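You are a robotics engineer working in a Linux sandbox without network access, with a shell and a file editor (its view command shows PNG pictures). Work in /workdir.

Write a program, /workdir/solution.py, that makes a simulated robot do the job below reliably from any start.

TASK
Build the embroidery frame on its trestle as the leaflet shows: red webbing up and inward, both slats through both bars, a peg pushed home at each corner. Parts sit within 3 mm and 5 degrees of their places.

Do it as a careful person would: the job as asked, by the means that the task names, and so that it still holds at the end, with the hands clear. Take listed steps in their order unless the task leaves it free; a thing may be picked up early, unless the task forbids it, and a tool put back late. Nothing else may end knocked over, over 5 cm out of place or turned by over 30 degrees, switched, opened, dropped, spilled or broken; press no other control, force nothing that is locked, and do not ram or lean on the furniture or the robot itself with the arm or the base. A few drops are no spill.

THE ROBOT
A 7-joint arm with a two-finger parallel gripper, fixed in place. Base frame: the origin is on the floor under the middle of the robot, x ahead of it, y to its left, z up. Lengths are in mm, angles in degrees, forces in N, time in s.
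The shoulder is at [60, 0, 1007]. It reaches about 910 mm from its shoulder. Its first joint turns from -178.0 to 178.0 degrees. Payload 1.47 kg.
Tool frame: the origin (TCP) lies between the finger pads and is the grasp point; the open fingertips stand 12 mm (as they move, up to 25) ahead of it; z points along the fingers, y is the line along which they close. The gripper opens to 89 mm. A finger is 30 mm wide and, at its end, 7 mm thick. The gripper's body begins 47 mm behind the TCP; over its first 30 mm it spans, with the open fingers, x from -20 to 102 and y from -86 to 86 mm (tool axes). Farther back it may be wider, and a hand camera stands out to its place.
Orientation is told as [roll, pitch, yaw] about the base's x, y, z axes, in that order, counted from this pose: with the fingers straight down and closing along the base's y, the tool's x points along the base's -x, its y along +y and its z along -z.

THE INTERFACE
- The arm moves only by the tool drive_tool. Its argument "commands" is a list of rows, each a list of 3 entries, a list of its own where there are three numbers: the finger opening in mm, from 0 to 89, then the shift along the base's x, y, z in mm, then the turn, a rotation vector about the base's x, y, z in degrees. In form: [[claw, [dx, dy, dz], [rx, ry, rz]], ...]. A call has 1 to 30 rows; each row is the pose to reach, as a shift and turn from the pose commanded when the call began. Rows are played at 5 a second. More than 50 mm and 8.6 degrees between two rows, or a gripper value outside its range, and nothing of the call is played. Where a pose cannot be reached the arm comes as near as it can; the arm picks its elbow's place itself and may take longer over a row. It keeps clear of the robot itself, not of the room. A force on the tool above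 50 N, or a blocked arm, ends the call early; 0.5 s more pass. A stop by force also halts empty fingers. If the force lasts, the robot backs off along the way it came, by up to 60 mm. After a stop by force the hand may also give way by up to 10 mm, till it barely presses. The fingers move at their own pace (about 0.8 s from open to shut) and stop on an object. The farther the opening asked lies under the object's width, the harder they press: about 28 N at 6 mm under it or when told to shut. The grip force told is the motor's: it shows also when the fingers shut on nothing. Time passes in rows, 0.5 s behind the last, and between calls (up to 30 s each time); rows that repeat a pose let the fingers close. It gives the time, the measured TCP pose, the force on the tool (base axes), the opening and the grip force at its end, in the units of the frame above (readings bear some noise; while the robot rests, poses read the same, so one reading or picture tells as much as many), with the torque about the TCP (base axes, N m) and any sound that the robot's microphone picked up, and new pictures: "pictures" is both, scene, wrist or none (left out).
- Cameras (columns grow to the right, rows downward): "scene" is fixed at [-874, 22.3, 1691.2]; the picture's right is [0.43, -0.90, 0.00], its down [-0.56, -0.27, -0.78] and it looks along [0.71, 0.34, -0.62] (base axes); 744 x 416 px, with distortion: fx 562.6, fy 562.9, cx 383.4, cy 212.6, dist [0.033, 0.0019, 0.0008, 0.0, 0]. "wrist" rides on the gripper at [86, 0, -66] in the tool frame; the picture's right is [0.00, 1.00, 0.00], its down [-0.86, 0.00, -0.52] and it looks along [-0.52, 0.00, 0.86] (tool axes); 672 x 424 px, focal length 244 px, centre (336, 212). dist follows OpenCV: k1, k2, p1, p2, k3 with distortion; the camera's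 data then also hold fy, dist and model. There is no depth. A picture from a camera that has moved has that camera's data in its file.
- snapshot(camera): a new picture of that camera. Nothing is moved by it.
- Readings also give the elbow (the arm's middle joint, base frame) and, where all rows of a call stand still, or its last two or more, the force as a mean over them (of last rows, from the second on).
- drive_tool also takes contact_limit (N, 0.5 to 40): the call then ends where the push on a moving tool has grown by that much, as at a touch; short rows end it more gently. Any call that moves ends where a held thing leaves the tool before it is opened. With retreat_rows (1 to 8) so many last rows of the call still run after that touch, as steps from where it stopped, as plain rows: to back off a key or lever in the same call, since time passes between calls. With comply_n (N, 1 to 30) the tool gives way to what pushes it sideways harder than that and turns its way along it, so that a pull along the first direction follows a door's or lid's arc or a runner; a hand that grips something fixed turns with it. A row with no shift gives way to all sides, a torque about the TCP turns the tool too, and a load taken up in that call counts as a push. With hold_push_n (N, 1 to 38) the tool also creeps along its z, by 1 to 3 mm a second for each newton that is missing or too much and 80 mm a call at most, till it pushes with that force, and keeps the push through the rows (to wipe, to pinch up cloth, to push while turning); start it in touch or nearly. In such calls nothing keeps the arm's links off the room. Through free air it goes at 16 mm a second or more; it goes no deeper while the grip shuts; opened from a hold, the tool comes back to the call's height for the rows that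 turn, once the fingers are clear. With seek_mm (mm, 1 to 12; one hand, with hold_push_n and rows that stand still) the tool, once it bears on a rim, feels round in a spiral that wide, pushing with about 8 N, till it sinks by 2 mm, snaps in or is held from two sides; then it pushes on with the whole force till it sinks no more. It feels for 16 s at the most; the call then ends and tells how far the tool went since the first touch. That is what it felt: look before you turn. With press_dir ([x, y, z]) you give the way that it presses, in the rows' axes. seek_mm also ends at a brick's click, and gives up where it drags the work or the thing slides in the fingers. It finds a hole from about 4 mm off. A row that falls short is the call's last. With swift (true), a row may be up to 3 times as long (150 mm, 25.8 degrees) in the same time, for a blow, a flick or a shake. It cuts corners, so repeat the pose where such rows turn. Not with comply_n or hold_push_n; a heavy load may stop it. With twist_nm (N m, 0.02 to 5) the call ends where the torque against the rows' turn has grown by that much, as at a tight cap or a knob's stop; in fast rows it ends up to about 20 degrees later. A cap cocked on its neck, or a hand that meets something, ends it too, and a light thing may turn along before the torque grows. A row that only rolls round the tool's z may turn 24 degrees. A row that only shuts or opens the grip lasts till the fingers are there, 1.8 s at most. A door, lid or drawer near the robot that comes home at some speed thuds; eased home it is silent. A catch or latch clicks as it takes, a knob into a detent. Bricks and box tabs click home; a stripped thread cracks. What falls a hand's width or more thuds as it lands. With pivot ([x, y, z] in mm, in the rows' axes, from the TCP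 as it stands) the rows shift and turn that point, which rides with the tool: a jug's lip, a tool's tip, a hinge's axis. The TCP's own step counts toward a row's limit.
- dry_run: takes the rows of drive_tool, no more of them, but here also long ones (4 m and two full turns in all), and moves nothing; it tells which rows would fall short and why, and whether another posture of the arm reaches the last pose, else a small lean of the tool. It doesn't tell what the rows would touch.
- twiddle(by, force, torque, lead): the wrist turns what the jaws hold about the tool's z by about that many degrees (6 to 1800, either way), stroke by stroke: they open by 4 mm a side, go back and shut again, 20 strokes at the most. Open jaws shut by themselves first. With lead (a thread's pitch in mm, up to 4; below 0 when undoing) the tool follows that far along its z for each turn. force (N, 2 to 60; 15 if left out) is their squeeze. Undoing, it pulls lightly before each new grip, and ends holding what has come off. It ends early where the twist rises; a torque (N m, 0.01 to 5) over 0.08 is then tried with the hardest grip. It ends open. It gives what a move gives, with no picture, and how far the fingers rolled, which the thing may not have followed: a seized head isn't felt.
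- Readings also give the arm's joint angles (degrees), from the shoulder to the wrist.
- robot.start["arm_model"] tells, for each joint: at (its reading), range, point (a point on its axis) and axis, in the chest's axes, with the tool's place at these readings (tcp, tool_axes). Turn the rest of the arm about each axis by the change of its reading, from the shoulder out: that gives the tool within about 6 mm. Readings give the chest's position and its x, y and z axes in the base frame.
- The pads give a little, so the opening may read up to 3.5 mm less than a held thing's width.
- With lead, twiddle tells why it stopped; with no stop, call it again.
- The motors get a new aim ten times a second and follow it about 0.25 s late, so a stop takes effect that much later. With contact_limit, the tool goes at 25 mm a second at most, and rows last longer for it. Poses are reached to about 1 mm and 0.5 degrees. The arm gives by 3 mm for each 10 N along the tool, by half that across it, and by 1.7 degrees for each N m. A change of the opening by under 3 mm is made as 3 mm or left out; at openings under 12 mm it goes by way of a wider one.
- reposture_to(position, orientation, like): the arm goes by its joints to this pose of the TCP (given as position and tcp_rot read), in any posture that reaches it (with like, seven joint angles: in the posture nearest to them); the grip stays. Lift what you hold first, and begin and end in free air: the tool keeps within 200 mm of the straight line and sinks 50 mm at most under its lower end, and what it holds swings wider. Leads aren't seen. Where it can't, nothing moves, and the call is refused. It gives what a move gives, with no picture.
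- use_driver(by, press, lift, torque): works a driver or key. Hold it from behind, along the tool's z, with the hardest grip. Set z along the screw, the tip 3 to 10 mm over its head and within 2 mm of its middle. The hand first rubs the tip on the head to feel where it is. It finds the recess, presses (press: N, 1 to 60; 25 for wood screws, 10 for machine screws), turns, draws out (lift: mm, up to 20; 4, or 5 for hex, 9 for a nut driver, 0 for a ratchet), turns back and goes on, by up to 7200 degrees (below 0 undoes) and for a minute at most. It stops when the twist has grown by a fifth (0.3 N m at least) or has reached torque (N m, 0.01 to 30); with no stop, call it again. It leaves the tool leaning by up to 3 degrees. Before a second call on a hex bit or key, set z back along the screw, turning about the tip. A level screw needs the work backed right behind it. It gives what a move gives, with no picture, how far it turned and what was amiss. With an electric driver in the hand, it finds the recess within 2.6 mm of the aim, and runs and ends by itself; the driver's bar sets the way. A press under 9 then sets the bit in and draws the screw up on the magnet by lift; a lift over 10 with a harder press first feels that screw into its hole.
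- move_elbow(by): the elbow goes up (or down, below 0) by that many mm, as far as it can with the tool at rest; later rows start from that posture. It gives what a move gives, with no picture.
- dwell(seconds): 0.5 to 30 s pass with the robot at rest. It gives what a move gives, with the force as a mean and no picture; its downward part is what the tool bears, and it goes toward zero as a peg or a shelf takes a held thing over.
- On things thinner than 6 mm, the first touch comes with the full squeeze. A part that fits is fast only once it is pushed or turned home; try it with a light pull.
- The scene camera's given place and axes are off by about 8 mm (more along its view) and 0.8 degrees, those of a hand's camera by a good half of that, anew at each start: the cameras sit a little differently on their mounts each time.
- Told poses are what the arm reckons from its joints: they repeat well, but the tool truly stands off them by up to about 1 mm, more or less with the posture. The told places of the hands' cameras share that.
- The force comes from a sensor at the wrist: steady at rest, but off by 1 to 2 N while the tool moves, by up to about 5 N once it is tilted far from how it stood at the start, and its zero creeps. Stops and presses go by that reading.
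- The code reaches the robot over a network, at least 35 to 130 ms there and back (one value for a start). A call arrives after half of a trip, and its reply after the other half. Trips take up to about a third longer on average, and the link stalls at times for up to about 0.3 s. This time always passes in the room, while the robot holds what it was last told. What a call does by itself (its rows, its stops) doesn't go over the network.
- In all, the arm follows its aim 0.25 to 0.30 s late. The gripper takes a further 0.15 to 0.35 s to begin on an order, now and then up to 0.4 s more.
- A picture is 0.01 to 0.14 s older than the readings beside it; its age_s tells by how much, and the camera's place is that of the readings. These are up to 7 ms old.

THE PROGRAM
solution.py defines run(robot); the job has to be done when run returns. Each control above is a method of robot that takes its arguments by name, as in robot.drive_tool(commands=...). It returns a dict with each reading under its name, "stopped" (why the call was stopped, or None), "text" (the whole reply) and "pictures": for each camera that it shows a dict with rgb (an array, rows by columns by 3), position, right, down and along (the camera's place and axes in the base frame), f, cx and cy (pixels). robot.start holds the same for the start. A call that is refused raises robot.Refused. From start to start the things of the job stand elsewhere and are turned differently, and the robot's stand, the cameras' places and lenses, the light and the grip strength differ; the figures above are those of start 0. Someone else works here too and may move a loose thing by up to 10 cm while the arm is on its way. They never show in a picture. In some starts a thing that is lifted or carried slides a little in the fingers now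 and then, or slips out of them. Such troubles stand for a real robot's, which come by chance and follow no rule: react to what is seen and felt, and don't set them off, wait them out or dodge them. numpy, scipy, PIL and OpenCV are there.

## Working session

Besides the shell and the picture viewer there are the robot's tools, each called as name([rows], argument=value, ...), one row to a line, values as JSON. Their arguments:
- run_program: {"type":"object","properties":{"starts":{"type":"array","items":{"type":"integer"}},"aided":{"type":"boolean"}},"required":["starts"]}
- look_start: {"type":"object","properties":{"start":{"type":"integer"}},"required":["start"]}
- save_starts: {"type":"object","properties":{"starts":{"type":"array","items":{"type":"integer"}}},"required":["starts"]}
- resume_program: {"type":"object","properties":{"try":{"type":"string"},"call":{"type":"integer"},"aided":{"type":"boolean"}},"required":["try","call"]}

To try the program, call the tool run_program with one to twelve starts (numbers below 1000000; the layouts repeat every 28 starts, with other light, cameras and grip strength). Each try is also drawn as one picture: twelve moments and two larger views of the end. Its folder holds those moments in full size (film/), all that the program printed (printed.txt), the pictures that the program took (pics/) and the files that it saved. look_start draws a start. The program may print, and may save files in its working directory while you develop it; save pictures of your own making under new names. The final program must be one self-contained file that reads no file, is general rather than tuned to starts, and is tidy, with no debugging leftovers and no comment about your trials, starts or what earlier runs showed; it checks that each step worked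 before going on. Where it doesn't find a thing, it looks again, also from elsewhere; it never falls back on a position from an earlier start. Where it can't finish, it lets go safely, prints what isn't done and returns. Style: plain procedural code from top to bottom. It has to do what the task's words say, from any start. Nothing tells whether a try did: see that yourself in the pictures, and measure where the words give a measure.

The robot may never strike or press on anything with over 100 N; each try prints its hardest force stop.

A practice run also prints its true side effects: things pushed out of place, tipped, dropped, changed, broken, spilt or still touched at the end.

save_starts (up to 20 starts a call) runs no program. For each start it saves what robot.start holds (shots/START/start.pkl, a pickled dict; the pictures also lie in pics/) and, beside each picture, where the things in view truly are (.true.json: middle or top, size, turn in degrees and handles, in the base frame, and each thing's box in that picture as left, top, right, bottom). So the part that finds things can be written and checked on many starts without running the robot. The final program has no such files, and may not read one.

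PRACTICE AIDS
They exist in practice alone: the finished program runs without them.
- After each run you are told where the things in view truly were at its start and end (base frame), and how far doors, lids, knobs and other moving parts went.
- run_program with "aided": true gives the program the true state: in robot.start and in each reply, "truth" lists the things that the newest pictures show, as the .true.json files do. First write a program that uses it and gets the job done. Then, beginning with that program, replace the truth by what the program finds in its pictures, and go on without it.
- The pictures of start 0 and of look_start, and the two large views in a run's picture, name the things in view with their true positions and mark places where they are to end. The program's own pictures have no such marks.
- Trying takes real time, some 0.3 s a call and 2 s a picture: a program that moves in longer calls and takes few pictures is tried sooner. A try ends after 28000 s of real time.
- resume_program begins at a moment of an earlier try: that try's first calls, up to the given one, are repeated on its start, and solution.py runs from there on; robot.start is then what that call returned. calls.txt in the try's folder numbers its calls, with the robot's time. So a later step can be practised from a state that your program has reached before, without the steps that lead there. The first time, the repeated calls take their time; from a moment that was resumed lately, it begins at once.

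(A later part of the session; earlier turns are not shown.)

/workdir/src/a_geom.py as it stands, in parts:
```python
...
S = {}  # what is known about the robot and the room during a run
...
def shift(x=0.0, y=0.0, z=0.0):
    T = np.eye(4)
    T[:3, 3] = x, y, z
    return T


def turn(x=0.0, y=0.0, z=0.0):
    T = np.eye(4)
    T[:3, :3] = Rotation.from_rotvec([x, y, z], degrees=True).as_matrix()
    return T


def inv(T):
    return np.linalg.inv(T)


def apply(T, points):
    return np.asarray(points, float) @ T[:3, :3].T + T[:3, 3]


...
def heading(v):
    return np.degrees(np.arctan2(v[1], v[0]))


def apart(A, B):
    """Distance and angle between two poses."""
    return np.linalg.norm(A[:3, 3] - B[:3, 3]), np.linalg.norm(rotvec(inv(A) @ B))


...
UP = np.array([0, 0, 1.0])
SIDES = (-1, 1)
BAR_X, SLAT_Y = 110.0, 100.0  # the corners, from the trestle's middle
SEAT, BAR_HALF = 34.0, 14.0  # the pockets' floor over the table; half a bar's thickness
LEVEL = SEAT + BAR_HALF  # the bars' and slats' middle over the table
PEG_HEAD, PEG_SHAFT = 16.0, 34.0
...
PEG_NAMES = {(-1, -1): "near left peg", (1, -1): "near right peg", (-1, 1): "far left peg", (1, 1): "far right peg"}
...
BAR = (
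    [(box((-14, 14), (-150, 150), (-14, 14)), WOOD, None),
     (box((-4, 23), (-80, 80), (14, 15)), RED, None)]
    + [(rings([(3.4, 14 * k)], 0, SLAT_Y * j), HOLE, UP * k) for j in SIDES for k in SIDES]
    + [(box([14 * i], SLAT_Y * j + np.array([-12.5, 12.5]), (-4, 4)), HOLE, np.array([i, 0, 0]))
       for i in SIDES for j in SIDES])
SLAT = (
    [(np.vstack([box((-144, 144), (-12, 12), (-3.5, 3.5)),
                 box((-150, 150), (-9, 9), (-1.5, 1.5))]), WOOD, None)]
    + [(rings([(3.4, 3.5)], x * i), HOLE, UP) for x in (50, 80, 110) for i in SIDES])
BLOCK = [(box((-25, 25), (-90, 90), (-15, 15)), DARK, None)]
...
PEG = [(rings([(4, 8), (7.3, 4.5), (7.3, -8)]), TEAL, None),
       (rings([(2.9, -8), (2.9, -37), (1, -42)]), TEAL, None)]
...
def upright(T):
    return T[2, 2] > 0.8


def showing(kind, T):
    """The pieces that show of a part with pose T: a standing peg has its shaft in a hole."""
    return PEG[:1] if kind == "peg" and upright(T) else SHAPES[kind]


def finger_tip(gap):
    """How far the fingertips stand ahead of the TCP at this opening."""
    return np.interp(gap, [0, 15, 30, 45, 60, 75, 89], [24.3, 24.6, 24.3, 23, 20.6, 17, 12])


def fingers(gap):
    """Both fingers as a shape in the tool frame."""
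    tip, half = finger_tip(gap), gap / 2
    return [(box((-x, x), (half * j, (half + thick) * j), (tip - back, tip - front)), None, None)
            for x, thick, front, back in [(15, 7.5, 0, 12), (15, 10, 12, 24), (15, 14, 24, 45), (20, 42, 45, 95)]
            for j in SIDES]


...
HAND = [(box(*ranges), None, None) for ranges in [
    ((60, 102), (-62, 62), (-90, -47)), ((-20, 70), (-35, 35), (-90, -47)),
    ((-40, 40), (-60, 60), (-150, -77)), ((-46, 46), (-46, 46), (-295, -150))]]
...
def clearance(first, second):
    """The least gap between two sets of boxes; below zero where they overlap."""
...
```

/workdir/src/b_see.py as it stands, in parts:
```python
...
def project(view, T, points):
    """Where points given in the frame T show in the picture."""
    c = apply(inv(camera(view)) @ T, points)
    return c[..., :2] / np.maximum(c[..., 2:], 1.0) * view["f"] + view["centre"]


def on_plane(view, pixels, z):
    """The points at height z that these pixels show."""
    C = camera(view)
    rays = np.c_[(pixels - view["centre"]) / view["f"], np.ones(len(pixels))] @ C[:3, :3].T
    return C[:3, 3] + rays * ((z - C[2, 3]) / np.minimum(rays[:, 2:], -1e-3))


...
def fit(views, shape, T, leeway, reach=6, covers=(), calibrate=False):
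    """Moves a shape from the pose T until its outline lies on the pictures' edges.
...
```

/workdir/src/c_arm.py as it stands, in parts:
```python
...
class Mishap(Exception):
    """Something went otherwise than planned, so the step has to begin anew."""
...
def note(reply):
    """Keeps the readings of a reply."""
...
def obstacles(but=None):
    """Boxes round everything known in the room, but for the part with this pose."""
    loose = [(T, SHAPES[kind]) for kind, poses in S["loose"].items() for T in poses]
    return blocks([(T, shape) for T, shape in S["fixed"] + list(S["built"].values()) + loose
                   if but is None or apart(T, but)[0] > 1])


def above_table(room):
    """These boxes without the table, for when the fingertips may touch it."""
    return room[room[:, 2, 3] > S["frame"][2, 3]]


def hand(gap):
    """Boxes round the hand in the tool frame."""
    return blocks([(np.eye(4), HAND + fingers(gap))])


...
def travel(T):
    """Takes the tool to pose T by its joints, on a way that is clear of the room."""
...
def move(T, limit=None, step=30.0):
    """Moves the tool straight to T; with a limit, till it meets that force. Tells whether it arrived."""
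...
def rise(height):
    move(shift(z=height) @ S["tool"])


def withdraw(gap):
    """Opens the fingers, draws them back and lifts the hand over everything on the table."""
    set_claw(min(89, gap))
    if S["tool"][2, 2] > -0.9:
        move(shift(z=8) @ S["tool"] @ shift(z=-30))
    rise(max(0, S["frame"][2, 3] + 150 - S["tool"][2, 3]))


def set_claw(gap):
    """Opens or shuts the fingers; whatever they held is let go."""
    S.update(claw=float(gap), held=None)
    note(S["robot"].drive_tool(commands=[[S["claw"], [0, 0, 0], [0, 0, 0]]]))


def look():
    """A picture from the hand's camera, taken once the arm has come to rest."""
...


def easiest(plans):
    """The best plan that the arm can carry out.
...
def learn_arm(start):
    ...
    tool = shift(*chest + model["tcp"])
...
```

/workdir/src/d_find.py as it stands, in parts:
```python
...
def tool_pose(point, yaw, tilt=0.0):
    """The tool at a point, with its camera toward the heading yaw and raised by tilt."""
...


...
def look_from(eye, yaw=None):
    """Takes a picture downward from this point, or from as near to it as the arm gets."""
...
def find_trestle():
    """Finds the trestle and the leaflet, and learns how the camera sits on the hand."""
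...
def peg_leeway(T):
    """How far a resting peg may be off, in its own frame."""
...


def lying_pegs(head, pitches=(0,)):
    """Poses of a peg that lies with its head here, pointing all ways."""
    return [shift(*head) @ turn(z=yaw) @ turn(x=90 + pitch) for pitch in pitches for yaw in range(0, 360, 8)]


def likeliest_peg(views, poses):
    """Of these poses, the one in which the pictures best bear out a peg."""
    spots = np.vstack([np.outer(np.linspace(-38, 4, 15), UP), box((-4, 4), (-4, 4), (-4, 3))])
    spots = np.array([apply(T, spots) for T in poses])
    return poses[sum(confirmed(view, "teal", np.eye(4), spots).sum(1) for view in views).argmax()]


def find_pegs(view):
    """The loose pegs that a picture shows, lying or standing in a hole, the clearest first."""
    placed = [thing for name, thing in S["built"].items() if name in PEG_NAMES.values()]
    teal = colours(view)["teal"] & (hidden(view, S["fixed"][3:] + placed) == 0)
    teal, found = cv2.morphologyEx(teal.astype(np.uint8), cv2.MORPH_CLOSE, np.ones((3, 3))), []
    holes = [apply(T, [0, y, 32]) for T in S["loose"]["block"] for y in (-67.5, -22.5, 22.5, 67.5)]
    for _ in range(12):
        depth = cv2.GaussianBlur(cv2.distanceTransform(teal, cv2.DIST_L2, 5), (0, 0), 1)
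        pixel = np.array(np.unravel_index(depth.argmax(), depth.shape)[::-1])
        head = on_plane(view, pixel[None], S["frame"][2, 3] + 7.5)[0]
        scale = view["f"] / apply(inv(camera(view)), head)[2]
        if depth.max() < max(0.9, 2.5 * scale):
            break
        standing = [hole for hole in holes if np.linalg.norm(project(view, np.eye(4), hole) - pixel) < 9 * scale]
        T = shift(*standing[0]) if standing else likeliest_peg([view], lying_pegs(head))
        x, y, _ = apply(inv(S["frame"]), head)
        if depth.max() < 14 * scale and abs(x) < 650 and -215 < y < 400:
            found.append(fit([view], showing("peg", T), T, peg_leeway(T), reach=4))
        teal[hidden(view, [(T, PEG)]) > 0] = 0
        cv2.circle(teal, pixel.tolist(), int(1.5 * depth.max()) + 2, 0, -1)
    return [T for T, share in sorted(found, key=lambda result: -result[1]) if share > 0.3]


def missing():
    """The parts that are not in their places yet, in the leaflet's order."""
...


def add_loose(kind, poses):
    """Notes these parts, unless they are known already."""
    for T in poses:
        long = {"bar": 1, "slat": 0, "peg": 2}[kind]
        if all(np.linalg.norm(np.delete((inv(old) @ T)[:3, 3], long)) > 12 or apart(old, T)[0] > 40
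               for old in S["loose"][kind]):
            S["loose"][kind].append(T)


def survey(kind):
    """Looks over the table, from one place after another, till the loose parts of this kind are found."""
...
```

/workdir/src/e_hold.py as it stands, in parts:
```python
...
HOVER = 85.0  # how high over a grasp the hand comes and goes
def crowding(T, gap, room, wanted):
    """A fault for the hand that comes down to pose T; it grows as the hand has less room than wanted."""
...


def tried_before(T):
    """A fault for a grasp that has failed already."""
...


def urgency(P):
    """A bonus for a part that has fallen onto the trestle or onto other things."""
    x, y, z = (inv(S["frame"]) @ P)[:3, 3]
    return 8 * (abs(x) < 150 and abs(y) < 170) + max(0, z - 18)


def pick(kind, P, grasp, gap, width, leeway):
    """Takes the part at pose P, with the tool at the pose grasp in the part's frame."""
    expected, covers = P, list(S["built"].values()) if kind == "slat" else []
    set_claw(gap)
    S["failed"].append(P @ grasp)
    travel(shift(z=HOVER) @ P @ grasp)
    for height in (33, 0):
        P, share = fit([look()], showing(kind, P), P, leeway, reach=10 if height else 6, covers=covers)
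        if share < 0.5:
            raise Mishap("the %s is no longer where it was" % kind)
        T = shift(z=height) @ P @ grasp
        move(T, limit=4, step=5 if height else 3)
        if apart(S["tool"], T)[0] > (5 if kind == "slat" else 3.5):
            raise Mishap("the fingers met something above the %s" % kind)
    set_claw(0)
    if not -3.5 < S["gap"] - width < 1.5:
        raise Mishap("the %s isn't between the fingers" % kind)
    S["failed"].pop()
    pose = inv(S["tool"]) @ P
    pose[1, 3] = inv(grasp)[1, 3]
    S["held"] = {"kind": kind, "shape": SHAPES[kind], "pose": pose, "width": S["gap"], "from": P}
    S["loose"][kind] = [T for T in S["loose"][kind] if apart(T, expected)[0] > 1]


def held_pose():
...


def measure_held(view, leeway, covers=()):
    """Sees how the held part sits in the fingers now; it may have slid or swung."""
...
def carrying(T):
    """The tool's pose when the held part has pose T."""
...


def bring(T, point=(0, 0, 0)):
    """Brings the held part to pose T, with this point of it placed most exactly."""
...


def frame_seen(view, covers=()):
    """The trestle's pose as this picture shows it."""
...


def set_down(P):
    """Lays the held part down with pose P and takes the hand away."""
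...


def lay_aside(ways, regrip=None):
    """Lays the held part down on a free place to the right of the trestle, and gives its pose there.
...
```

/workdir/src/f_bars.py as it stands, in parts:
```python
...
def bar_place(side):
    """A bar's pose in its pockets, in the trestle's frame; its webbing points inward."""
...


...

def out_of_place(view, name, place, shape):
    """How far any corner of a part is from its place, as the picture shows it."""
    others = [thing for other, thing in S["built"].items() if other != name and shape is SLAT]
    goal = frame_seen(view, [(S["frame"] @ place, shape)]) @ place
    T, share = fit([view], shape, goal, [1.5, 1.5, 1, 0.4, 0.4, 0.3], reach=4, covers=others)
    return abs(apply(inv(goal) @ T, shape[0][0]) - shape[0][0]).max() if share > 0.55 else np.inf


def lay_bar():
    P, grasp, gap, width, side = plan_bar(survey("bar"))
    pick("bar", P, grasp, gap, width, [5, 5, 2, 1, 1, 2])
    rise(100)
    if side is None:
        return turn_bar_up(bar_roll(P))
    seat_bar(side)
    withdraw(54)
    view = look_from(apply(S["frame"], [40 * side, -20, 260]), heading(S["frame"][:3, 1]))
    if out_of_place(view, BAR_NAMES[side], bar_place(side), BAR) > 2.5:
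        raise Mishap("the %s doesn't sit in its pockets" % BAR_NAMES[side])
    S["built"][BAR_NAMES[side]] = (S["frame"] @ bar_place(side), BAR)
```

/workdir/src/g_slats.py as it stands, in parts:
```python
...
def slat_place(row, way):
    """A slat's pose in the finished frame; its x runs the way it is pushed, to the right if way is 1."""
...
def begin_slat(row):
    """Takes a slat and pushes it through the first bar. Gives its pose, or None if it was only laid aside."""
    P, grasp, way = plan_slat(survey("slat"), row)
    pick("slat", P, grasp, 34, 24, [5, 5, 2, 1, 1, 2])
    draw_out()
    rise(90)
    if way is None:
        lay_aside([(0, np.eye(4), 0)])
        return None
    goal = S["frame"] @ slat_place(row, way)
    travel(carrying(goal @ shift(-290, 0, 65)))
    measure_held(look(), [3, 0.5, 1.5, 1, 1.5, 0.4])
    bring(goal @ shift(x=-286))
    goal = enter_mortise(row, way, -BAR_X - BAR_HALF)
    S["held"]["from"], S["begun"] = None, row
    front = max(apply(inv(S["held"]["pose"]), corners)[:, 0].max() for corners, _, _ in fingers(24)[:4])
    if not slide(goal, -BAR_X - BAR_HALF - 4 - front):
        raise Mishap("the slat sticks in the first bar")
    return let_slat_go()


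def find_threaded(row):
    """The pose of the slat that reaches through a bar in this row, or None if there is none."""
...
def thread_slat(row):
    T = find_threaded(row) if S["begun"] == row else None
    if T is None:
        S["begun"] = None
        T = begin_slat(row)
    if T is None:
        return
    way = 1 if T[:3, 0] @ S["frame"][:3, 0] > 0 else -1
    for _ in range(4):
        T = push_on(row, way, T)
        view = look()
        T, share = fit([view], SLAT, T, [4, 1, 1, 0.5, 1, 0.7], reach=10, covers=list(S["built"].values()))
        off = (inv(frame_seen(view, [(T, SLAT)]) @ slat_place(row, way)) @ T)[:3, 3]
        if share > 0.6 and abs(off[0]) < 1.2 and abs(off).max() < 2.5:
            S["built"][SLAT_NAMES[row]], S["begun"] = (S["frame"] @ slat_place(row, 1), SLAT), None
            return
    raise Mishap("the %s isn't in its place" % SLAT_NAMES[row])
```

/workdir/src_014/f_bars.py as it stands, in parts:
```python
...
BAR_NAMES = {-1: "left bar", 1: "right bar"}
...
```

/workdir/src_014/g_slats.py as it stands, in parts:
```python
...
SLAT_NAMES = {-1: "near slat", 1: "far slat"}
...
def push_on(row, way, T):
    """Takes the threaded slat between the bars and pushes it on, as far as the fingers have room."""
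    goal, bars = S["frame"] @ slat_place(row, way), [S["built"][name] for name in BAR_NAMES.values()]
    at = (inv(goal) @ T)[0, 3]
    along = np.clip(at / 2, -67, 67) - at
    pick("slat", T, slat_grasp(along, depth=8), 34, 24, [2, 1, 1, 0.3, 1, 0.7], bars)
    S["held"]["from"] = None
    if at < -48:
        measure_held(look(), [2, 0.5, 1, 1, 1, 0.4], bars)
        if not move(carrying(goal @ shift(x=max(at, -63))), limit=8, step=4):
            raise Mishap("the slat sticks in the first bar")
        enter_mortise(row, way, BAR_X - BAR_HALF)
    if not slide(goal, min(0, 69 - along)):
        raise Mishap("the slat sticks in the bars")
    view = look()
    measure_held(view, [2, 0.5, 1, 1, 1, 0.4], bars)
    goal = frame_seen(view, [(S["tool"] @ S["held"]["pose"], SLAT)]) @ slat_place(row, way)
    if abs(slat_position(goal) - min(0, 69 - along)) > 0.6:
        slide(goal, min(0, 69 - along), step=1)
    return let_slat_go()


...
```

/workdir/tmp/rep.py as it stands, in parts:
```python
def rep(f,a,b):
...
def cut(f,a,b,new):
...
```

```bash
cd /workdir && cat src/h_pegs.py src/y_run.py src/z_debug.py; cat tmp/plan.py tmp/dev.py tmp/lg.sh tmp/show.py
```

```text
# ---------------------------------------------------------------- the pegs

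PEG_NAMES = {(-1, -1): "near left peg", (1, -1): "near right peg", (-1, 1): "far left peg", (1, 1): "far right peg"}
PEG_POINT = (0, 0, -42)


def peg_place(corner, out=0.0):
    """A peg's pose in the trestle's frame, when it stands out by so much from being home."""
    return shift(BAR_X * corner[0], SLAT_Y * corner[1], LEVEL + BAR_HALF + PEG_HEAD / 2 + out)


def over_table(point, yaw, tilt, width, aside=0.0):
    """The tool with its fingertips on the table and this point between the pads, near their low corner."""
    low_corner = np.sign(tilt) * max(0, 15 - 3.2 / max(1e-3, np.sin(np.radians(abs(tilt)))))
    T = tool_pose(point, yaw, tilt) @ shift(x=low_corner + aside)
    lowest = apply(T, fingers(width)[0][0])[:, 2].min()
    return T @ shift(z=(S["frame"][2, 3] + 0.3 - lowest) / T[2, 2])


def peg_grasps(P):
    """Ways to grip a peg: (fault, tool pose, width, whether the peg can go straight to its hole).

    A lying peg is gripped across its head, from end to end or across its shaft.
    """
    if P[2, 2] > 0.7:
        return [(abs(tilt) / 20, tool_pose(P[:3, 3], yaw, tilt) @ shift(z=6 - finger_tip(15)), 15, True)
                for yaw in range(0, 360, 30) for tilt in (0, 15, 28)]
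    back, (head, middle, shaft) = heading(P[:3, 2]), apply(P, np.outer([0, -17, -26], UP))
    grasps = [(abs(tilt + 20) / 10, over_table(head, back, tilt, 15), 15, True) for tilt in (-25, -18, -10)]
    for yaw in (back, back + 180):
        for tilt in (-20, 0, 12, 22, 30, 36):
            fault = 4 + abs(tilt) / 30
            grasps += [(fault, over_table(head, yaw, tilt, 15), 15, False),
                       (fault + 1, over_table(middle, yaw + 90, tilt, 50), 50, False),
                       (fault + 1.5, over_table(shaft, yaw, tilt, 6), 6, False)]
        for side in SIDES:
            grasps += [(4.5, over_table(head, yaw, 0, 15, 11 * side), 15, False)]
            grasps += [(5.5 + abs(skew) / 10, over_table(middle, yaw + 90 + skew, 0, 50, aside * side), 50, False)
                       for skew, aside in ((0, 9.5), (10, 7), (-10, 7))]
    return grasps


def plan_peg(P):
    room, plans = obstacles(but=P)[1:], []
    room = room[room[:, 2, 3] > S["frame"][2, 3]]  # all but the table, which the fingertips may touch
    for fault, T, width, direct in peg_grasps(P):
        for spare in (12, 7):
            plans.append((fault + (12 - spare) / 6 + crowding(T, width + spare, room, 3) + tried_before(T),
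                          [T, shift(z=HOVER) @ T], (inv(P) @ T, width + spare, width, direct)))
    return easiest(plans)


def inspect_peg(P):
    """The peg near pose P as seen from close above it."""
    view = look_from(P[:3, 3] + [0, 0, 190])
    S["loose"]["block"] = [T if share > 0.6 else old for old in S["loose"]["block"]
                           for T, share in [fit([view], BLOCK, old, [3, 3, 0.5, 0.1, 0.1, 2])]]
    seen = find_pegs(view)
    S["loose"]["peg"] = seen + [T for T in S["loose"]["peg"] if apart(T, P)[0] > 1
                                and all(apart(T, other)[0] > 14 for other in seen)]
    if not seen:
        raise Mishap("the peg is no longer where it was")
    return min(seen, key=lambda T: apart(T, P)[0])


def move_peg_nearer():
    """Lays the held peg down on a free place where it can be gripped for its hole."""
    room, lying, plans = obstacles(), S["held"]["from"], []
    above = room[room[:, 2, 3] > S["frame"][2, 3]]
    for x, y, yaw in itertools.product((205, 245, 285), (-120, -70, -20, 30, 80), range(-90, 91, 45)):
        P = shift(*apply(S["frame"], [x, y, 7.5])) @ turn(z=yaw) @ shift(*-lying[:3, 3]) @ lying
        again = peg_grasps(P)[1][1]
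        fault = abs(yaw) / 90 + crowding(carrying(P), S["gap"] + 12, above, 20) + crowding(again, 27, above, 20)
        plans.append((fault + 20 * (clearance(blocks([(P, PEG)]), above) < 20), [carrying(P), again], P))
    P = easiest(plans)[1]
    if P is None:
        raise Mishap("there is no room to lay the peg down")
    set_down(P)
    S["loose"]["peg"].append(P)
    return P


def plan_corner():
    """Which corner the held peg goes to, from which side, and how deep the fingers let it in."""
    room, own, plans = obstacles(), hand(S["gap"] + 10), []
    for corner, yaw in itertools.product(PEG_NAMES, range(0, 360, 20)):
        if PEG_NAMES[corner] not in S["built"]:
            for out in (8, 12, 16, 19, 22):
                T = carrying(S["frame"] @ peg_place(corner, out) @ turn(z=yaw))
                if clearance(T @ own, room) > 1:
                    aloft = shift(z=65) @ T
                    fault = out / 8 + 5 * (clearance(T @ own[:len(HAND)], room) < 15) - corner[1]
                    plans.append((fault, [T, aloft], (corner, yaw, out)))
                    break
    plan = easiest(plans)[1]
    if plan is None:
        raise Mishap("the peg can't reach a corner in this grip")
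    return plan


def hole_seen(view, corner, covers):
    """The trestle's pose as the bar at this corner shows it in the picture."""
    place = bar_place(corner[0])
    others = [thing for name, thing in S["built"].items() if name in PEG_NAMES.values()]
    T, share = fit([view], BAR, S["frame"] @ place, [1.5, 1.5, 0.4, 0.1, 0.1, 0.2], reach=6, covers=others + covers)
    return T @ inv(place) if share > 0.5 else S["frame"]


def insert_peg(corner, yaw, out):
    """Puts the held peg's point into the hole at a corner and lowers it as far as the fingers allow."""
    frame = S["frame"]
    travel(carrying(frame @ peg_place(corner, 85) @ turn(z=yaw)))
    measure_held(look(), [2, 2, 2, 6, 6, 0.01])
    bring(frame @ peg_place(corner, 44) @ turn(z=yaw), PEG_POINT)
    for x, y in ((0, 0), (0, 0), (1.5, 0), (-1.5, 0), (0, 1.5), (0, -1.5)):
        view = look()
        T = measure_held(view, [1, 1, 1, 2, 2, 0.01])
        frame = hole_seen(view, corner, [(T, PEG)])
        bring(frame @ shift(x, y) @ peg_place(corner, 38) @ turn(z=yaw), PEG_POINT)
        move(shift(z=out - 38) @ S["tool"], limit=10, step=1.2)
        if apply(inv(frame @ peg_place(corner)) @ S["tool"], S["held"]["pose"][:3, 3])[2] < 26:
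            break
        bring(frame @ peg_place(corner, 44) @ turn(z=yaw))
    else:
        raise Mishap("the peg doesn't find its hole")
    set_claw(27)
    move(shift(z=12) @ S["tool"] @ shift(z=-35))
    rise(60)


def see_peg(view, corner):
    """How far the peg at a corner stands out from being home, or None if there is none."""
    fits = [fit([view], PEG[:1], S["frame"] @ peg_place(corner, out), [1, 1, 3, 1, 1, 0.01], reach=4)
            for out in (0, 6, 12, 18, 24)]
    T, share = max(fits, key=lambda result: result[1])
    return (inv(S["frame"] @ peg_place(corner)) @ T)[2, 3] if share > 0.55 else None


def press_peg(corner):
    """Pushes the peg at a corner home with the shut fingers."""
    top = apply(S["frame"] @ peg_place(corner), [0, 0, PEG_HEAD / 2])
    room, plans = obstacles(), []
    for yaw, tilt in itertools.product(range(0, 360, 30), (0, 8, 16)):
        T = tool_pose(top, yaw, tilt) @ shift(z=-finger_tip(0))
        plans.append((tilt / 4 + crowding(T, 0, room, 12), [T], T))
    T = easiest(plans)[1]
    if T is None:
        raise Mishap("the %s is out of reach" % PEG_NAMES[corner])
    set_claw(0)
    travel(shift(z=70) @ T)
    move(shift(z=45) @ T)
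    for _ in range(3):
        out = see_peg(look(), corner)
        if out is None:
            rise(50)
            raise Mishap("the %s isn't in its hole" % PEG_NAMES[corner])
        move(shift(z=out + 5) @ T)
        move(shift(z=-24) @ T, limit=30, step=1.5)
        home = S["tool"][2, 3] - T[2, 3] < 1.5
        move(shift(z=45) @ T)
        if home:
            break
    out = see_peg(look(), corner)
    rise(50)
    if out is None or out > 2:
        raise Mishap("the %s doesn't go home" % PEG_NAMES[corner])
    S["built"][PEG_NAMES[corner]] = (S["frame"] @ peg_place(corner), PEG)


def fit_peg():
    pegs = survey("peg")
    P = min(pegs, key=lambda T: plan_peg(T)[0])
    for _ in range(2):
        P = inspect_peg(P)
        plan = plan_peg(P)[1]
        if plan is None:
            raise Mishap("a peg is out of reach")
        grasp, gap, width, direct = plan
        pick("peg", P, grasp, gap, width, peg_leeway(P))
        rise(90)
        if direct:
            corner, yaw, out = plan_corner()
            insert_peg(corner, yaw, out)
            return press_peg(corner)
        P = move_peg_nearer()


# ---------------------------------------------------------------- the job

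def missing():
    return [name for names in (BAR_NAMES, SLAT_NAMES, PEG_NAMES) for name in names.values() if name not in S["built"]]


def let_go():
    """Puts back what the hand holds and lifts the hand clear."""
    if S["held"] and S["gap"] > S["held"]["width"] - 4.5 and S["held"]["from"] is not None:
        rise(40)
        set_down(S["held"]["from"])
    else:
        set_claw(min(89, S["gap"] + 10))
        rise(max(0, S["frame"][2, 3] + 150 - S["tool"][2, 3]))


def run(robot):
    S.clear()
    S.update(robot=robot, held=None, claw=89.0, mount=np.eye(4), built={}, failed=[],
             loose={"bar": [], "slat": [], "peg": [], "block": []})
    learn_arm(robot.start)
    note(robot.start)
    S["lens"] = apply(inv(S["tool"]), robot.start["pictures"]["wrist"]["position"])
    find_trestle()
    mishaps = 0
    while missing() and mishaps < 8:
        name = missing()[0]
        try:
            if name in BAR_NAMES.values():
                lay_bar()
            elif name in SLAT_NAMES.values():
                thread_slat(-1 if name == SLAT_NAMES[-1] else 1)
            else:
                fit_peg()
        except Mishap:
            mishaps += 1
            let_go()
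    if missing():
        print("Not done:", ", ".join(missing()))


# ================================================================ DEBUG (not in the final program)
import time as _time, traceback as _tb, pickle as _pk
np.set_printoptions(precision=2, suppress=True, linewidth=200)
_log = []
_n = [0]
def _six(T): return np.r_[T[:3, 3], rotvec(T)]
def _loc(T): return _six(inv(S["frame"]) @ T) if "frame" in S else _six(T)
def L(*a):
    with open("log.txt", "a") as f: print("%5.0f" % S.get("clock", 0), *a, file=f)
def _wrap(name, after):
    f = globals()[name]
    def g(*a, **k):
        r = f(*a, **k); after(r, *a, **k); return r
    globals()[name] = g
def _name(shape): return next((k for k, v in list(SHAPES.items()) + [("trestle", TRESTLE)] if v is shape), "other")
_note = note
def note(reply):
    S["clock"] = reply["clock"]; S["calls"] = S.get("calls", 0) + 1
    if reply.get("stopped") or "out of reach" in reply.get("text", "") or "sound" in reply.get("text", ""):
        L("  REPLY", reply.get("stopped"), "|", reply["text"][:260].replace("\n", " "))
    if reply.get("heard"): L("  HEARD", reply["heard"])
    if reply.get("pictures") and reply.get("truth"): S["truth"] = reply["truth"]
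    return _note(reply)
def _on_look(v):
    _n[0] += 1; v["id"] = _n[0]
    _pk.dump({k: (x if k != "rgb" else np.clip(x * 125 + .5, 0, 255).astype(np.uint8)) for k, x in v.items()} | {"S": {k: x for k, x in S.items() if k != "robot"}}, open("v%03d.pkl" % _n[0], "wb"))
    L("look", _n[0], "tool", _loc(v["tool"] @ inv(DOWN)), "gap", S["gap"])
_wrap("look", _on_look)
_depth = [0]
def _on_fit(r, views, shape, T, leeway, **k):
    if not _depth[0]:
        L("  fit", _name(shape), [v.get("id") for v in views], "share %.2f" % r[1], _loc(r[0]), "moved", _six(inv(T) @ r[0]), *(["mount", _six(S["mount"])] if k.get("calibrate") else []))
        with open("fits.pkl", "ab") as f: _pk.dump(([v.get("id") for v in views], _name(shape), T, r[0], leeway, k, S["mount"]), f)
_wrap("fit", _on_fit)
def _quiet(name):
    f = globals()[name]
    def g(*a, **k):
        _depth[0] += 1
        try: r = f(*a, **k)
        finally: _depth[0] -= 1
        L(" ", name, a[1:], [_loc(T).round(0).astype(int).tolist() for T in r]); return r
    globals()[name] = g
_quiet("find_parts"); _quiet("find_pegs")
_wrap("find_leaflet", lambda r, v: L("  leaflet", None if r is None else _loc(r)))
_wrap("move", lambda r, T, limit=None, step=0: L("  move", r, "limit", limit, _loc(S["tool"])[:3], "miss", _six(inv(S["frame"]) @ S["tool"] @ inv(T) @ S["frame"])[3:], _loc(S["tool"])[:3] - _loc(T)[:3], "F", S["force"], S["joints"].round(0).astype(int)))
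_wrap("reposture", lambda r, T, like: L("  reposture", _loc(S["tool"])[:3], S["joints"].round(0).astype(int), "like off", abs(S["joints"] - like).max().round(0)))
_wrap("set_claw", lambda r, g: L("  claw", g, S["gap"], "F", S["force"]))
_wrap("easiest", lambda r, plans: L("  easiest %.2f of %d" % (r[0], len(plans))))
_Minit = Mishap.__init__
def _minit(self, *a):
    _Minit(self, *a); L("MISHAP", *a); S.setdefault("mishaps", []).append("%.0f %s" % (S.get("clock", 0), a[0][:50]))
Mishap.__init__ = _minit
_run = run
def run(robot):
    t = _time.process_time()
    try: _run(robot)
    except Exception:
        L(_tb.format_exc()); print(_tb.format_exc()[-300:])
    print("calls", S.get("calls"), "looks", _n[0], "cpu %.0f" % (_time.process_time() - t), S.get("mishaps"))
__name__='x'
exec(open('/workdir/tmp/dev.py').read())
LAY=pickle.load(open('tmp/layouts.pkl','rb'))
def setup(s):
    L=LAY[s]; T=L['frame']
    S.update(held=None,built={},failed=[],loose={k:list(x) for k,x in L['loose'].items()},frame=T,gap=89)
    learn_arm(L['start'])
    S['fixed']=[(np.eye(4),BODY),(T,TABLE),(T,TRESTLE),(L['leaflet'] if L['leaflet'] is not None else T@shift(0,230)@turn(x=-26),LEAFLET)]
_e=easiest; last=[0]
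def easiest(p):
    r=_e(p); last[0]=r[0]; return r
def built_bars():
    for sd in SIDES: S['built'][BAR_NAMES[sd]]=(S['frame']@bar_place(sd),BAR)
    S['loose']['bar']=[]
if sys.argv[1:]==['slat']:
  for s in range(20):
    setup(s); built_bars(); o=[]; t=time.time()
    for row in SIDES:
        P,g,way=plan_slat(S['loose']['slat'],row)
        S['loose']['slat']=[T for T in S['loose']['slat'] if np.linalg.norm(T[:3,3]-P[:3,3])>1]
        S['built'][SLAT_NAMES[row]]=(S['frame']@slat_place(row,1),SLAT)
        o.append('%.1f way %d x %.0f tilt %.0f'%(last[0],way,g[0,3],np.degrees(np.arcsin(-g[0,2]))))
    print(s,' | '.join(o),'%.1fs'%(time.time()-t))
if sys.argv[1:]==['peg']:
  for s in range(20):
    setup(s); built_bars(); o=[]; t=time.time()
    for row in SIDES: S['built'][SLAT_NAMES[row]]=(S['frame']@slat_place(row,1),SLAT)
    S['loose']['slat']=[]
    for P in S['loose']['peg']:
        f,p=plan_peg(P)
        o.append('%5.1f w%-2d %s t%2.0f r%.0f'%(f,p[2],'D' if p[3] else '-',np.degrees(np.arccos(-(P@p[0])[2,2])),np.hypot(P[0,3]-60,P[1,3])) if p else 'NONE')
    print('%2d'%s,' | '.join(o),'%.1fs'%(time.time()-t))
if sys.argv[1:]==['near']:
  for s in range(20):
    setup(s)
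    for B in S['loose']['block']:
        for P in S['loose']['peg']:
            h=apply(inv(B)@P,[0,0,0]); p=apply(inv(B)@P,[0,0,-42])
            d=lambda q:np.hypot(max(0,abs(q[0])-25),max(0,abs(q[1])-90))
            if min(d(h),d(p))<30 and P[2,2]<.7: print(s,'head',h[:2].round(0),'point',p[:2].round(0),'r %.0f'%np.hypot(P[0,3]-60,P[1,3]),'shoulder dir in block frame %.0f'%heading(apply(inv(B),[60,0,0])-h))
import sys,json,glob,pickle,time,os
sys.path.insert(0,'/workdir/tmp')
import numpy as np, cv2
from z import grid
np.set_printoptions(precision=2,suppress=True,linewidth=170)
src=''.join(open(f).read() for f in sorted(glob.glob('/workdir/src/[a-y]_*.py')))
exec(compile(src,'all','exec'))
S['mount']=np.eye(4)
NOM=np.eye(4); NOM[:3,:3]=np.array([[0,1,0],[-.8563,0,-.5164],[-.5164,0,.8563]]).T; NOM[:3,:3]=Rotation.from_matrix(NOM[:3,:3]).as_matrix(); NOM[:3,3]=[86.3,0,-66.3]
def lv(f,gap=89):
    j=json.load(open(f.replace('.png','.json'))); j['rgb']=cv2.imread(f)[...,::-1].copy()
    v=make_view(j,None,gap)
    if 'wrist' in f: v['tool']=v['told']@inv(NOM)
    v['raw']=j['rgb'][...,::-1].copy(); v['name']=f
    return v
def draw(v,items,s=2,gain=1.4,covers=()):
    im=cv2.resize(cv2.convertScaleAbs(v['raw'],alpha=gain),None,fx=s,fy=s,interpolation=cv2.INTER_CUBIC)
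    for T,shape in items:
        pts,px,n,k,sz=outline(v,T,shape,hidden(v,covers))[:5]
        if not len(px): continue
        d,st=edges(v,px,n,k,2)
        for p,dd,ss in zip(px,d,st):
            col=(255,0,0) if ss<.05 else (0,255,0) if abs(dd)<.5 else (0,255,255) if dd>0 else (255,0,255)
            cv2.circle(im,tuple(np.round(((p+.5)*s-.5)*16).astype(int)),int(16*max(1,s/4)),col,-1,cv2.LINE_AA,4)
    return im
def six(T): return np.r_[T[:3,3],rotvec(T)]
#!/bin/bash
# lg.sh RUN t0 t1 [grep -v pattern]
awk -v a=$2 -v b=$3 '$1>=a && $1<=b' /workdir/runs/$1/log.txt | grep -v EXTRA | grep -v "${4:-^$}" | sed -E 's/ +/ /g; s/\[ /[/g; s/ miss \[[^]]*\]//; s/REPLY stopped in row ([0-9]+): the force on the tool changed by as much as was asked.*/TOUCH row \1/; s/limit None //' | cut -c1-${W:-150}
# show.py RUN scale ids... : overlays the logged fits on the logged views
exec(open('/workdir/tmp/dev.py').read())
def lp(run,i):
    v=pickle.load(open(f'runs/{run}/v{i:03d}.pkl','rb')); v['rgb']=v['rgb'].astype(np.float32)/(125 if v['rgb'].dtype==np.uint8 else 1)
    v['raw']=np.clip(v['rgb'][...,::-1]*125,0,255).astype(np.uint8); S.update(v['S']); return v
def fits(run):
    out=[]
    try:
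        f=open(f'runs/{run}/fits.pkl','rb')
        while True: out.append(pickle.load(f))
    except (EOFError,FileNotFoundError): return out
ALL=dict(SHAPES,trestle=TRESTLE)
if __name__=='__main__':
    run=sys.argv[1]; sc=float(sys.argv[2]); ims=[]; F=fits(run); crop=None
    for a in sys.argv[3:]:
        if ',' in a: crop=list(map(int,a.split(',')))
    for a in sys.argv[3:]:
        if ',' in a: continue
        i=abs(int(a)); v=lp(run,i); items=[]
        for ids,name,T0,T,lee,k,m in F:
            if ids[-1]==i and name in ALL and a[0]!='-': S['mount']=m; items.append((T,ALL[name],k.get('covers',())))
        im=cv2.resize(cv2.convertScaleAbs(v['raw'],alpha=1.3),None,fx=sc,fy=sc,interpolation=cv2.INTER_CUBIC); base=im.copy()
        for T,sh,cov in items:
            d=draw(v,[(T,sh)],s=sc,gain=1.3,covers=cov); m=(d!=base).any(2); im[m]=d[m]
        if crop: im=im[int(crop[1]*sc):int(crop[3]*sc),int(crop[0]*sc):int(crop[2]*sc)].copy()
        cv2.putText(im,str(i),(3,14),0,.5,(0,255,255)); ims.append(im)
    grid(ims,max(1,min(len(ims),int(2050/ims[0].shape[1]))),'tmp/a.png')
```

View /workdir/start0/pics/000_scene.png

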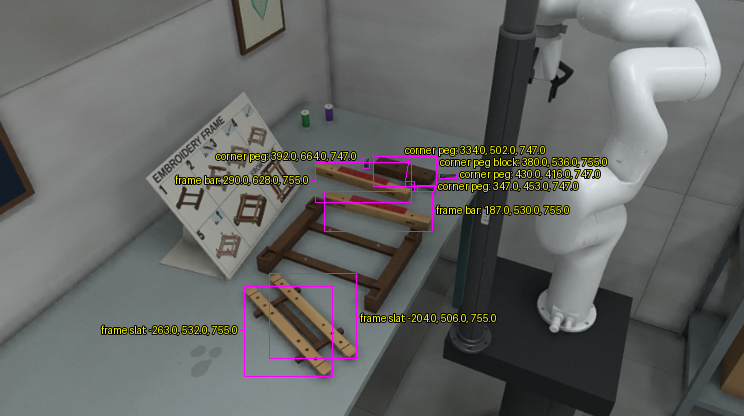

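```bash
cd /workdir && cat > src/h_pegs.py <<'EOF'


# ---------------------------------------------------------------- the pegs

PEG_POINT = (0, 0, -42)


def peg_place(corner, out=0.0, yaw=0.0):
    """A peg's pose in the trestle's frame, when it stands out by so much from being home."""
    return shift(BAR_X * corner[0], SLAT_Y * corner[1], LEVEL + BAR_HALF + PEG_HEAD / 2 + out) @ turn(z=yaw)


def low_grasp(point, under, yaw, tilt, width, aside=0.0):
    """The tool with a point between its pads, near their low corner, and its fingertips so far under the point."""
    low_corner = np.sign(tilt) * max(0, 15 - 3.2 / max(1e-3, np.sin(np.radians(abs(tilt)))))
    T = tool_pose(point, yaw, tilt) @ shift(x=low_corner + aside)
    lowest = apply(T, fingers(width)[0][0])[:, 2].min()
    return T @ shift(z=(max(S["frame"][2, 3] + 0.3, point[2] - under) - lowest) / T[2, 2])


def peg_grasps(P):
    """Ways to grip a peg: (fault, tool pose, width, whether the peg can go straight to its hole).

    A lying peg is gripped across its head, from end to end or across its shaft.
    """
    if upright(P):
        return [(abs(tilt) / 20, tool_pose(P[:3, 3], yaw, tilt) @ shift(z=6 - finger_tip(15)), 15, True)
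                for yaw in range(0, 360, 30) for tilt in (0, 15, 28)]
    back, (head, middle, shaft) = heading(P[:3, 2]), apply(P, np.outer([0, -17, -26], UP))
    level = abs(P[2, 2]) < 0.12
    under = 10 if level and head[2] < S["frame"][2, 3] + 10 else 6.5
    grasps = [(abs(tilt + 20) / 10, low_grasp(head, under, back, tilt, 15), 15, P[2, 2] > -0.12)
              for tilt in (-18, -25, -10)]
    for yaw in (back, back + 180):
        for tilt in (-20, 0, 12, 22, 30, 36):
            fault = 4 + abs(tilt) / 30
            grasps += [(fault, low_grasp(head, under, yaw, tilt, 15), 15, False),
                       (fault + 1.5, low_grasp(shaft, under, yaw, tilt, 6), 6, False)]
            grasps += [(fault + 1, low_grasp(middle, under, yaw + 90, tilt, 50), 50, False)] * level
        for side in SIDES:
            grasps += [(4.5, low_grasp(head, under, yaw, 0, 15, 11 * side), 15, False)]
            grasps += [(5.5 + abs(skew) / 10, low_grasp(middle, under, yaw + 90 + skew, 0, 50, aside * side), 50, False)
                       for skew, aside in ((0, 9.5), (10, 7), (-10, 7))] * level
    return grasps


def plan_peg(P):
    """The fault of the best way to grip this peg, and that way."""
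    room, plans = above_table(obstacles(but=P)), []
    for fault, T, width, direct in peg_grasps(P):
        for spare in (12, 7):
            plans.append((fault + (12 - spare) / 6 + crowding(T, width + spare, room, 3) + tried_before(T),
                          [T, shift(z=HOVER) @ T], (inv(P) @ T, width + spare, width, direct)))
    return easiest(plans)


def triangulate_peg(view, P):
    """The pose of a peg that may lean or lie on other things, from this picture and one from the side."""
    pixel, table = project(view, P, [[0, 0, 0]]), S["frame"][2, 3]
    heads = [on_plane(view, pixel, table + z)[0] for z in np.arange(7.5, 105, 4)]
    inward = S["frame"][:3, 3] - heads[5]
    views = [view, look_from(heads[5] + turn(z=heading(inward))[:3, 0] * 70 + [0, 0, 180])]
    T = likeliest_peg(views, peg_poses(heads, range(-90, 50, 15)))
    T, share = fit(views, showing("peg", T), T, [4, 4, 4, 8, 8, 0.01], reach=6)
    return T if share > 0.45 and T[2, 3] > table + 5 else P


def inspect_peg(P):
    """The peg near pose P as seen from close above it."""
    set_claw(89)
    view = look_from(P[:3, 3] + [0, 0, 190])
    for i, old in enumerate(S["loose"]["block"]):
        T, share = fit([view], BLOCK, old, [3, 3, 0.5, 0.1, 0.1, 2])
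        S["loose"]["block"][i] = T if share > 0.6 else old
    seen = sorted(find_pegs(view), key=lambda T: apart(T, P)[0])
    S["loose"]["peg"] = seen + [T for T in S["loose"]["peg"] if apart(T, P)[0] > 1
                                and all(apart(T, other)[0] > 14 for other in seen)]
    if not seen:
        raise Mishap("the peg is no longer where it was")
    P, share = fit([view], showing("peg", seen[0]), seen[0], peg_leeway(seen[0]), reach=4)
    if share < 0.7 or on_trestle(P) or any(apart(P, T)[0] < 40 for T in S["failed"]):
        P = triangulate_peg(view, P)
    S["loose"]["peg"][0] = P
    return P


def plan_corner():
    """Which corner the held peg goes to, from which side, and how deep the fingers let it in."""
    room, own, plans = obstacles(), hand(S["gap"] + 10), []
    for corner, yaw in itertools.product(PEG_NAMES, range(0, 360, 15)):
        if PEG_NAMES[corner] not in S["built"]:
            for out in (8, 12, 16, 19, 22):
                T = carrying(S["frame"] @ peg_place(corner, out, yaw))
                if clearance(T @ own, room) > 1:
                    fault = out / 8 + 5 * (clearance(T @ own[:len(HAND)], room) < 15) - corner[1]
                    plans.append((fault, [T, shift(z=65) @ T], (corner, yaw, out)))
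                    break
    return easiest(plans)[1]


def hole_seen(view, corner, covers):
    """The trestle's pose as the bar at this corner shows it in the picture."""
    place = bar_place(corner[0])
    others = [thing for name, thing in S["built"].items() if name in PEG_NAMES.values()]
    T, share = fit([view], BAR, S["frame"] @ place, [1.5, 1.5, 0.4, 0.1, 0.1, 0.2], reach=6, covers=others + covers)
    return T @ inv(place) if share > 0.5 else S["frame"]


def insert_peg(corner, yaw, out):
    """Puts the held peg's point into the hole at a corner and lowers it as far as the fingers allow."""
    travel(carrying(S["frame"] @ peg_place(corner, 85, yaw)))
    move(carrying(S["frame"] @ peg_place(corner, 49, yaw)))
    measure_held(look(), [2, 0.7, 2, 1.5, 6, 0.01])
    S["begun"].add(PEG_NAMES[corner])
    bring(S["frame"] @ peg_place(corner, 42, yaw), PEG_POINT)
    for x, y in ((0, 0), (0, 0), (1.5, 0), (-1.5, 0), (0, 1.5), (0, -1.5)):
        view = look()
        T = measure_held(view, [1, 0.5, 1, 1, 2, 0.01])
        frame = hole_seen(view, corner, [(T, PEG)])
        bring(frame @ shift(x, y) @ peg_place(corner, 38, yaw), PEG_POINT)
        move(shift(z=out - 38) @ S["tool"], limit=10, step=1.2)
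        if (inv(frame @ peg_place(corner)) @ held_pose())[2, 3] < 26:
            return withdraw(27)
        bring(frame @ peg_place(corner, 42, yaw))
    raise Mishap("the peg doesn't find its hole")


def see_peg(view, corner):
    """How far the peg at a corner stands out from being home; infinity if there is none."""
    fits = [fit([view], PEG[:1], S["frame"] @ peg_place(corner, out), [1, 1, 3, 1, 1, 0.01], reach=4)
            for out in (0, 6, 12, 18, 24)]
    T, share = max(fits, key=lambda result: result[1])
    return (inv(S["frame"] @ peg_place(corner)) @ T)[2, 3] if share > 0.55 else np.inf


def press_peg(corner):
    """Pushes the peg at a corner home with the shut fingers."""
    name, top = PEG_NAMES[corner], apply(S["frame"] @ peg_place(corner), [0, 0, PEG_HEAD / 2])
    room, plans = obstacles(), []
    for yaw, tilt in itertools.product(range(0, 360, 30), (0, 8, 16)):
        T = tool_pose(top, yaw, tilt) @ shift(z=-finger_tip(0))
        plans.append((tilt / 4 + crowding(T, 0, room, 12), [T], T))
    T = easiest(plans)[1]
    if T is None:
        raise Mishap("the %s is out of reach" % name)
    set_claw(0)
    travel(shift(z=70) @ T)
    move(shift(z=45) @ T)
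    out = see_peg(look(), corner)
    for _ in range(3):
        if out > 30:
            S["begun"].discard(name)
            raise Mishap("the %s isn't in its hole" % name)
        move(shift(z=out + 5) @ T)
        move(shift(z=-24) @ T, limit=30, step=1.5)
        felt = S["tool"][2, 3] - T[2, 3]
        move(shift(z=45) @ T)
        out = see_peg(look(), corner)
        if felt < 1.5 and out < 2:
            rise(50)
            return mark_built(name, peg_place(corner), PEG)
    raise Mishap("the %s doesn't go home" % name)


def fit_peg():
    """Takes the handiest peg to a corner; one that is awkward to grip is first laid on a better place."""
    for corner, name in PEG_NAMES.items():
        if name in S["begun"]:
            return press_peg(corner)
    P = min(survey("peg"), key=lambda T: plan_peg(T)[0] - urgency(T))
    for _ in range(2):
        P = inspect_peg(P)
        plan = plan_peg(P)[1]
        if plan is None:
            raise Mishap("a peg is out of reach")
        grasp, gap, width, direct = plan
        pick("peg", P, grasp, gap, width, peg_leeway(P))
        rise(max(30, S["frame"][2, 3] + 115 - S["tool"][2, 3]))
        lying = S["held"]["pose"]
        S["held"]["pose"] = lying @ turn(z=heading(lying[1, :2]) - 90)
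        plan = plan_corner() if direct else None
        if plan:
            insert_peg(*plan)
            return press_peg(plan[0])
        S["held"]["pose"] = lying
        P = lay_aside([(0, turn(x=90), 0)], lambda P: peg_grasps(P)[0][1])
        S["loose"]["peg"].append(P)
EOF
cat > src/y_run.py <<'EOF'


# ---------------------------------------------------------------- the job

def let_go():
    """Puts down what the hand holds, where it was taken if that can be done, and takes the hand clear."""
    held = S["held"]
    if held and held["from"] is not None:
        P, held["from"] = held["from"], None
        rise(40)
        return set_down(P)
    if held:
        move(shift(z=S["frame"][2, 3] - held_pose()[2, 3]) @ S["tool"], limit=3, step=2)
    withdraw(S["gap"] + 10)


def check_frame():
    """Looks at the parts that have been placed, and gives the names of those that no picture shows in place."""
    doubted = list(S["built"])
    set_claw(89)
    for eye in ((0, -20, 280), (-70, -60, 250), (70, 30, 250)):
        if doubted:
            view = look_from(apply(S["frame"], eye), heading(S["frame"][:3, 1]))
            fine = [name for corner, name in PEG_NAMES.items() if name in doubted and see_peg(view, corner) < 4]
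            fine += [name for name in doubted if name not in PEG_NAMES.values()
                     and out_of_place(view, name, *S["built"][name]) < 3]
            doubted = [name for name in doubted if name not in fine]
    return doubted


def reopen(name):
    """Counts a part as missing again, unless a later part locks it where it is."""
    row = name.split()[0]
    later = [other for other in [*S["built"], *S["begun"]]
             if name.endswith("bar") and other.endswith("slat")
             or name.endswith("slat") and other.endswith("peg") and other.startswith(row)]
    if not later:
        del S["built"][name]
        S["begun"].add(name)


def next_step():
    name = missing()[0]
    if name in BAR_NAMES.values():
        lay_bar()
    elif name in SLAT_NAMES.values():
        thread_slat(-1 if name == SLAT_NAMES[-1] else 1)
    else:
        fit_peg()


def run(robot):
    S.clear()
    S.update(robot=robot, found=False, held=None, claw=89.0, built={}, begun=set(), failed=[],
             loose={"bar": [], "slat": [], "peg": [], "block": []})
    learn_arm(robot.start)
    note(robot.start)
    S["lens"] = apply(inv(S["tool"]), robot.start["pictures"]["wrist"]["position"])
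    upset, doubted, fewest, setbacks = False, [], len(missing()), 0
    while setbacks < 12:
        try:
            if upset:
                let_go()
            if not S["found"]:
                find_trestle()
            if upset or not missing():
                doubted = check_frame()
                for name in reversed(doubted):
                    reopen(name)
            upset = False
            if not missing():
                break
            next_step()
        except (Mishap, robot.Refused) as trouble:
            print("Trying again: %s" % trouble)
            upset = True
        setbacks = 0 if len(missing()) < fewest else setbacks + 1
        fewest = min(fewest, len(missing()))
    for _ in range(3):
        try:
            if upset:
                let_go()
            upset = False
        except (Mishap, robot.Refused):
            continue
    undone = missing() + [name for name in doubted if name in S["built"]]
    print("Not in place: %s." % ", ".join(undone) if undone else "The frame is built.")
EOF
cat tmp/rep.py
python3 - <<'EOF'
exec(open('/workdir/tmp/rep.py').read())
# pegs' poses, vectorised
cut('d_find.py','def lying_pegs(','def likeliest_peg(','''def peg_poses(heads, pitches):
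    """Poses of a peg with its head at one of these points, pointing all ways; a pitch of -90 stands it up."""
    turns = [turn(z=yaw) @ turn(x=90 + pitch) for pitch in pitches for yaw in range(0, 360, 8)]
    return np.concatenate([shift(*head) @ np.array(turns) for head in heads])


''')
rep('d_find.py','likeliest_peg([view], lying_pegs(head))','likeliest_peg([view], peg_poses([head], [0]))')
rep('d_find.py','''def add_loose(''','''def mark_built(name, place, shape):
    S["built"][name] = (S["frame"] @ place, shape)
    S["begun"].discard(name)


def add_loose(''')
cut('e_hold.py','def urgency(','def pick(','''def on_trestle(P):
    x, y, _ = (inv(S["frame"]) @ P)[:3, 3]
    return abs(x) < 150 and abs(y) < 170


def urgency(P):
    """A bonus for a part that has fallen onto the trestle or onto other things."""
    return 8 * on_trestle(P) + (0 if P[2, 3] < S["frame"][2, 3] + 18 else 3)


''')
cut('f_bars.py','def out_of_place(','def lay_bar(','''def out_of_place(view, name, goal, shape):
    """How far any corner of a bar or slat is from where it should be, as the picture shows it."""
    others = [thing for other, thing in S["built"].items() if other != name]
    goal = frame_seen(view, [(goal, shape)]) @ inv(S["frame"]) @ goal
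    T, share = fit([view], shape, goal, [1.5, 1.5, 1, 0.4, 0.4, 0.3], reach=4, covers=others)
    return abs(apply(inv(goal) @ T, shape[0][0]) - shape[0][0]).max() if share > 0.55 else np.inf


''')
rep('f_bars.py','out_of_place(view, BAR_NAMES[side], bar_place(side), BAR) > 2.5','out_of_place(view, BAR_NAMES[side], S["frame"] @ bar_place(side), BAR) > 2.5')
rep('f_bars.py','''    S["built"][BAR_NAMES[side]] = (S["frame"] @ bar_place(side), BAR)''','''    mark_built(BAR_NAMES[side], bar_place(side), BAR)''')
rep('g_slats.py','''    S["held"]["from"], S["begun"] = None, row
''','''    S["held"]["from"] = None
    S["begun"].add(SLAT_NAMES[row])
''')
rep('g_slats.py','''    T = find_threaded(row) if S["begun"] == row else None
    if T is None:
        S["begun"] = None
''','''    T = find_threaded(row) if SLAT_NAMES[row] in S["begun"] else None
    if T is None:
        S["begun"].discard(SLAT_NAMES[row])
''')
rep('g_slats.py','''            S["built"][SLAT_NAMES[row]], S["begun"] = (S["frame"] @ slat_place(row, 1), SLAT), None
            return
''','''            return mark_built(SLAT_NAMES[row], slat_place(row, 1), SLAT)
''')
EOF
./mk.sh
```

```text
def rep(f,a,b):
    f='/workdir/src/'+f
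    s=open(f).read(); assert s.count(a)==1,(f,s.count(a),a); open(f,'w').write(s.replace(a,b))
def cut(f,a,b,new):
    f='/workdir/src/'+f
    s=open(f).read(); i=s.index(a); j=s.index(b,i+1) if b else len(s); open(f,'w').write(s[:i]+new+s[j:])
1560 solution.py
```

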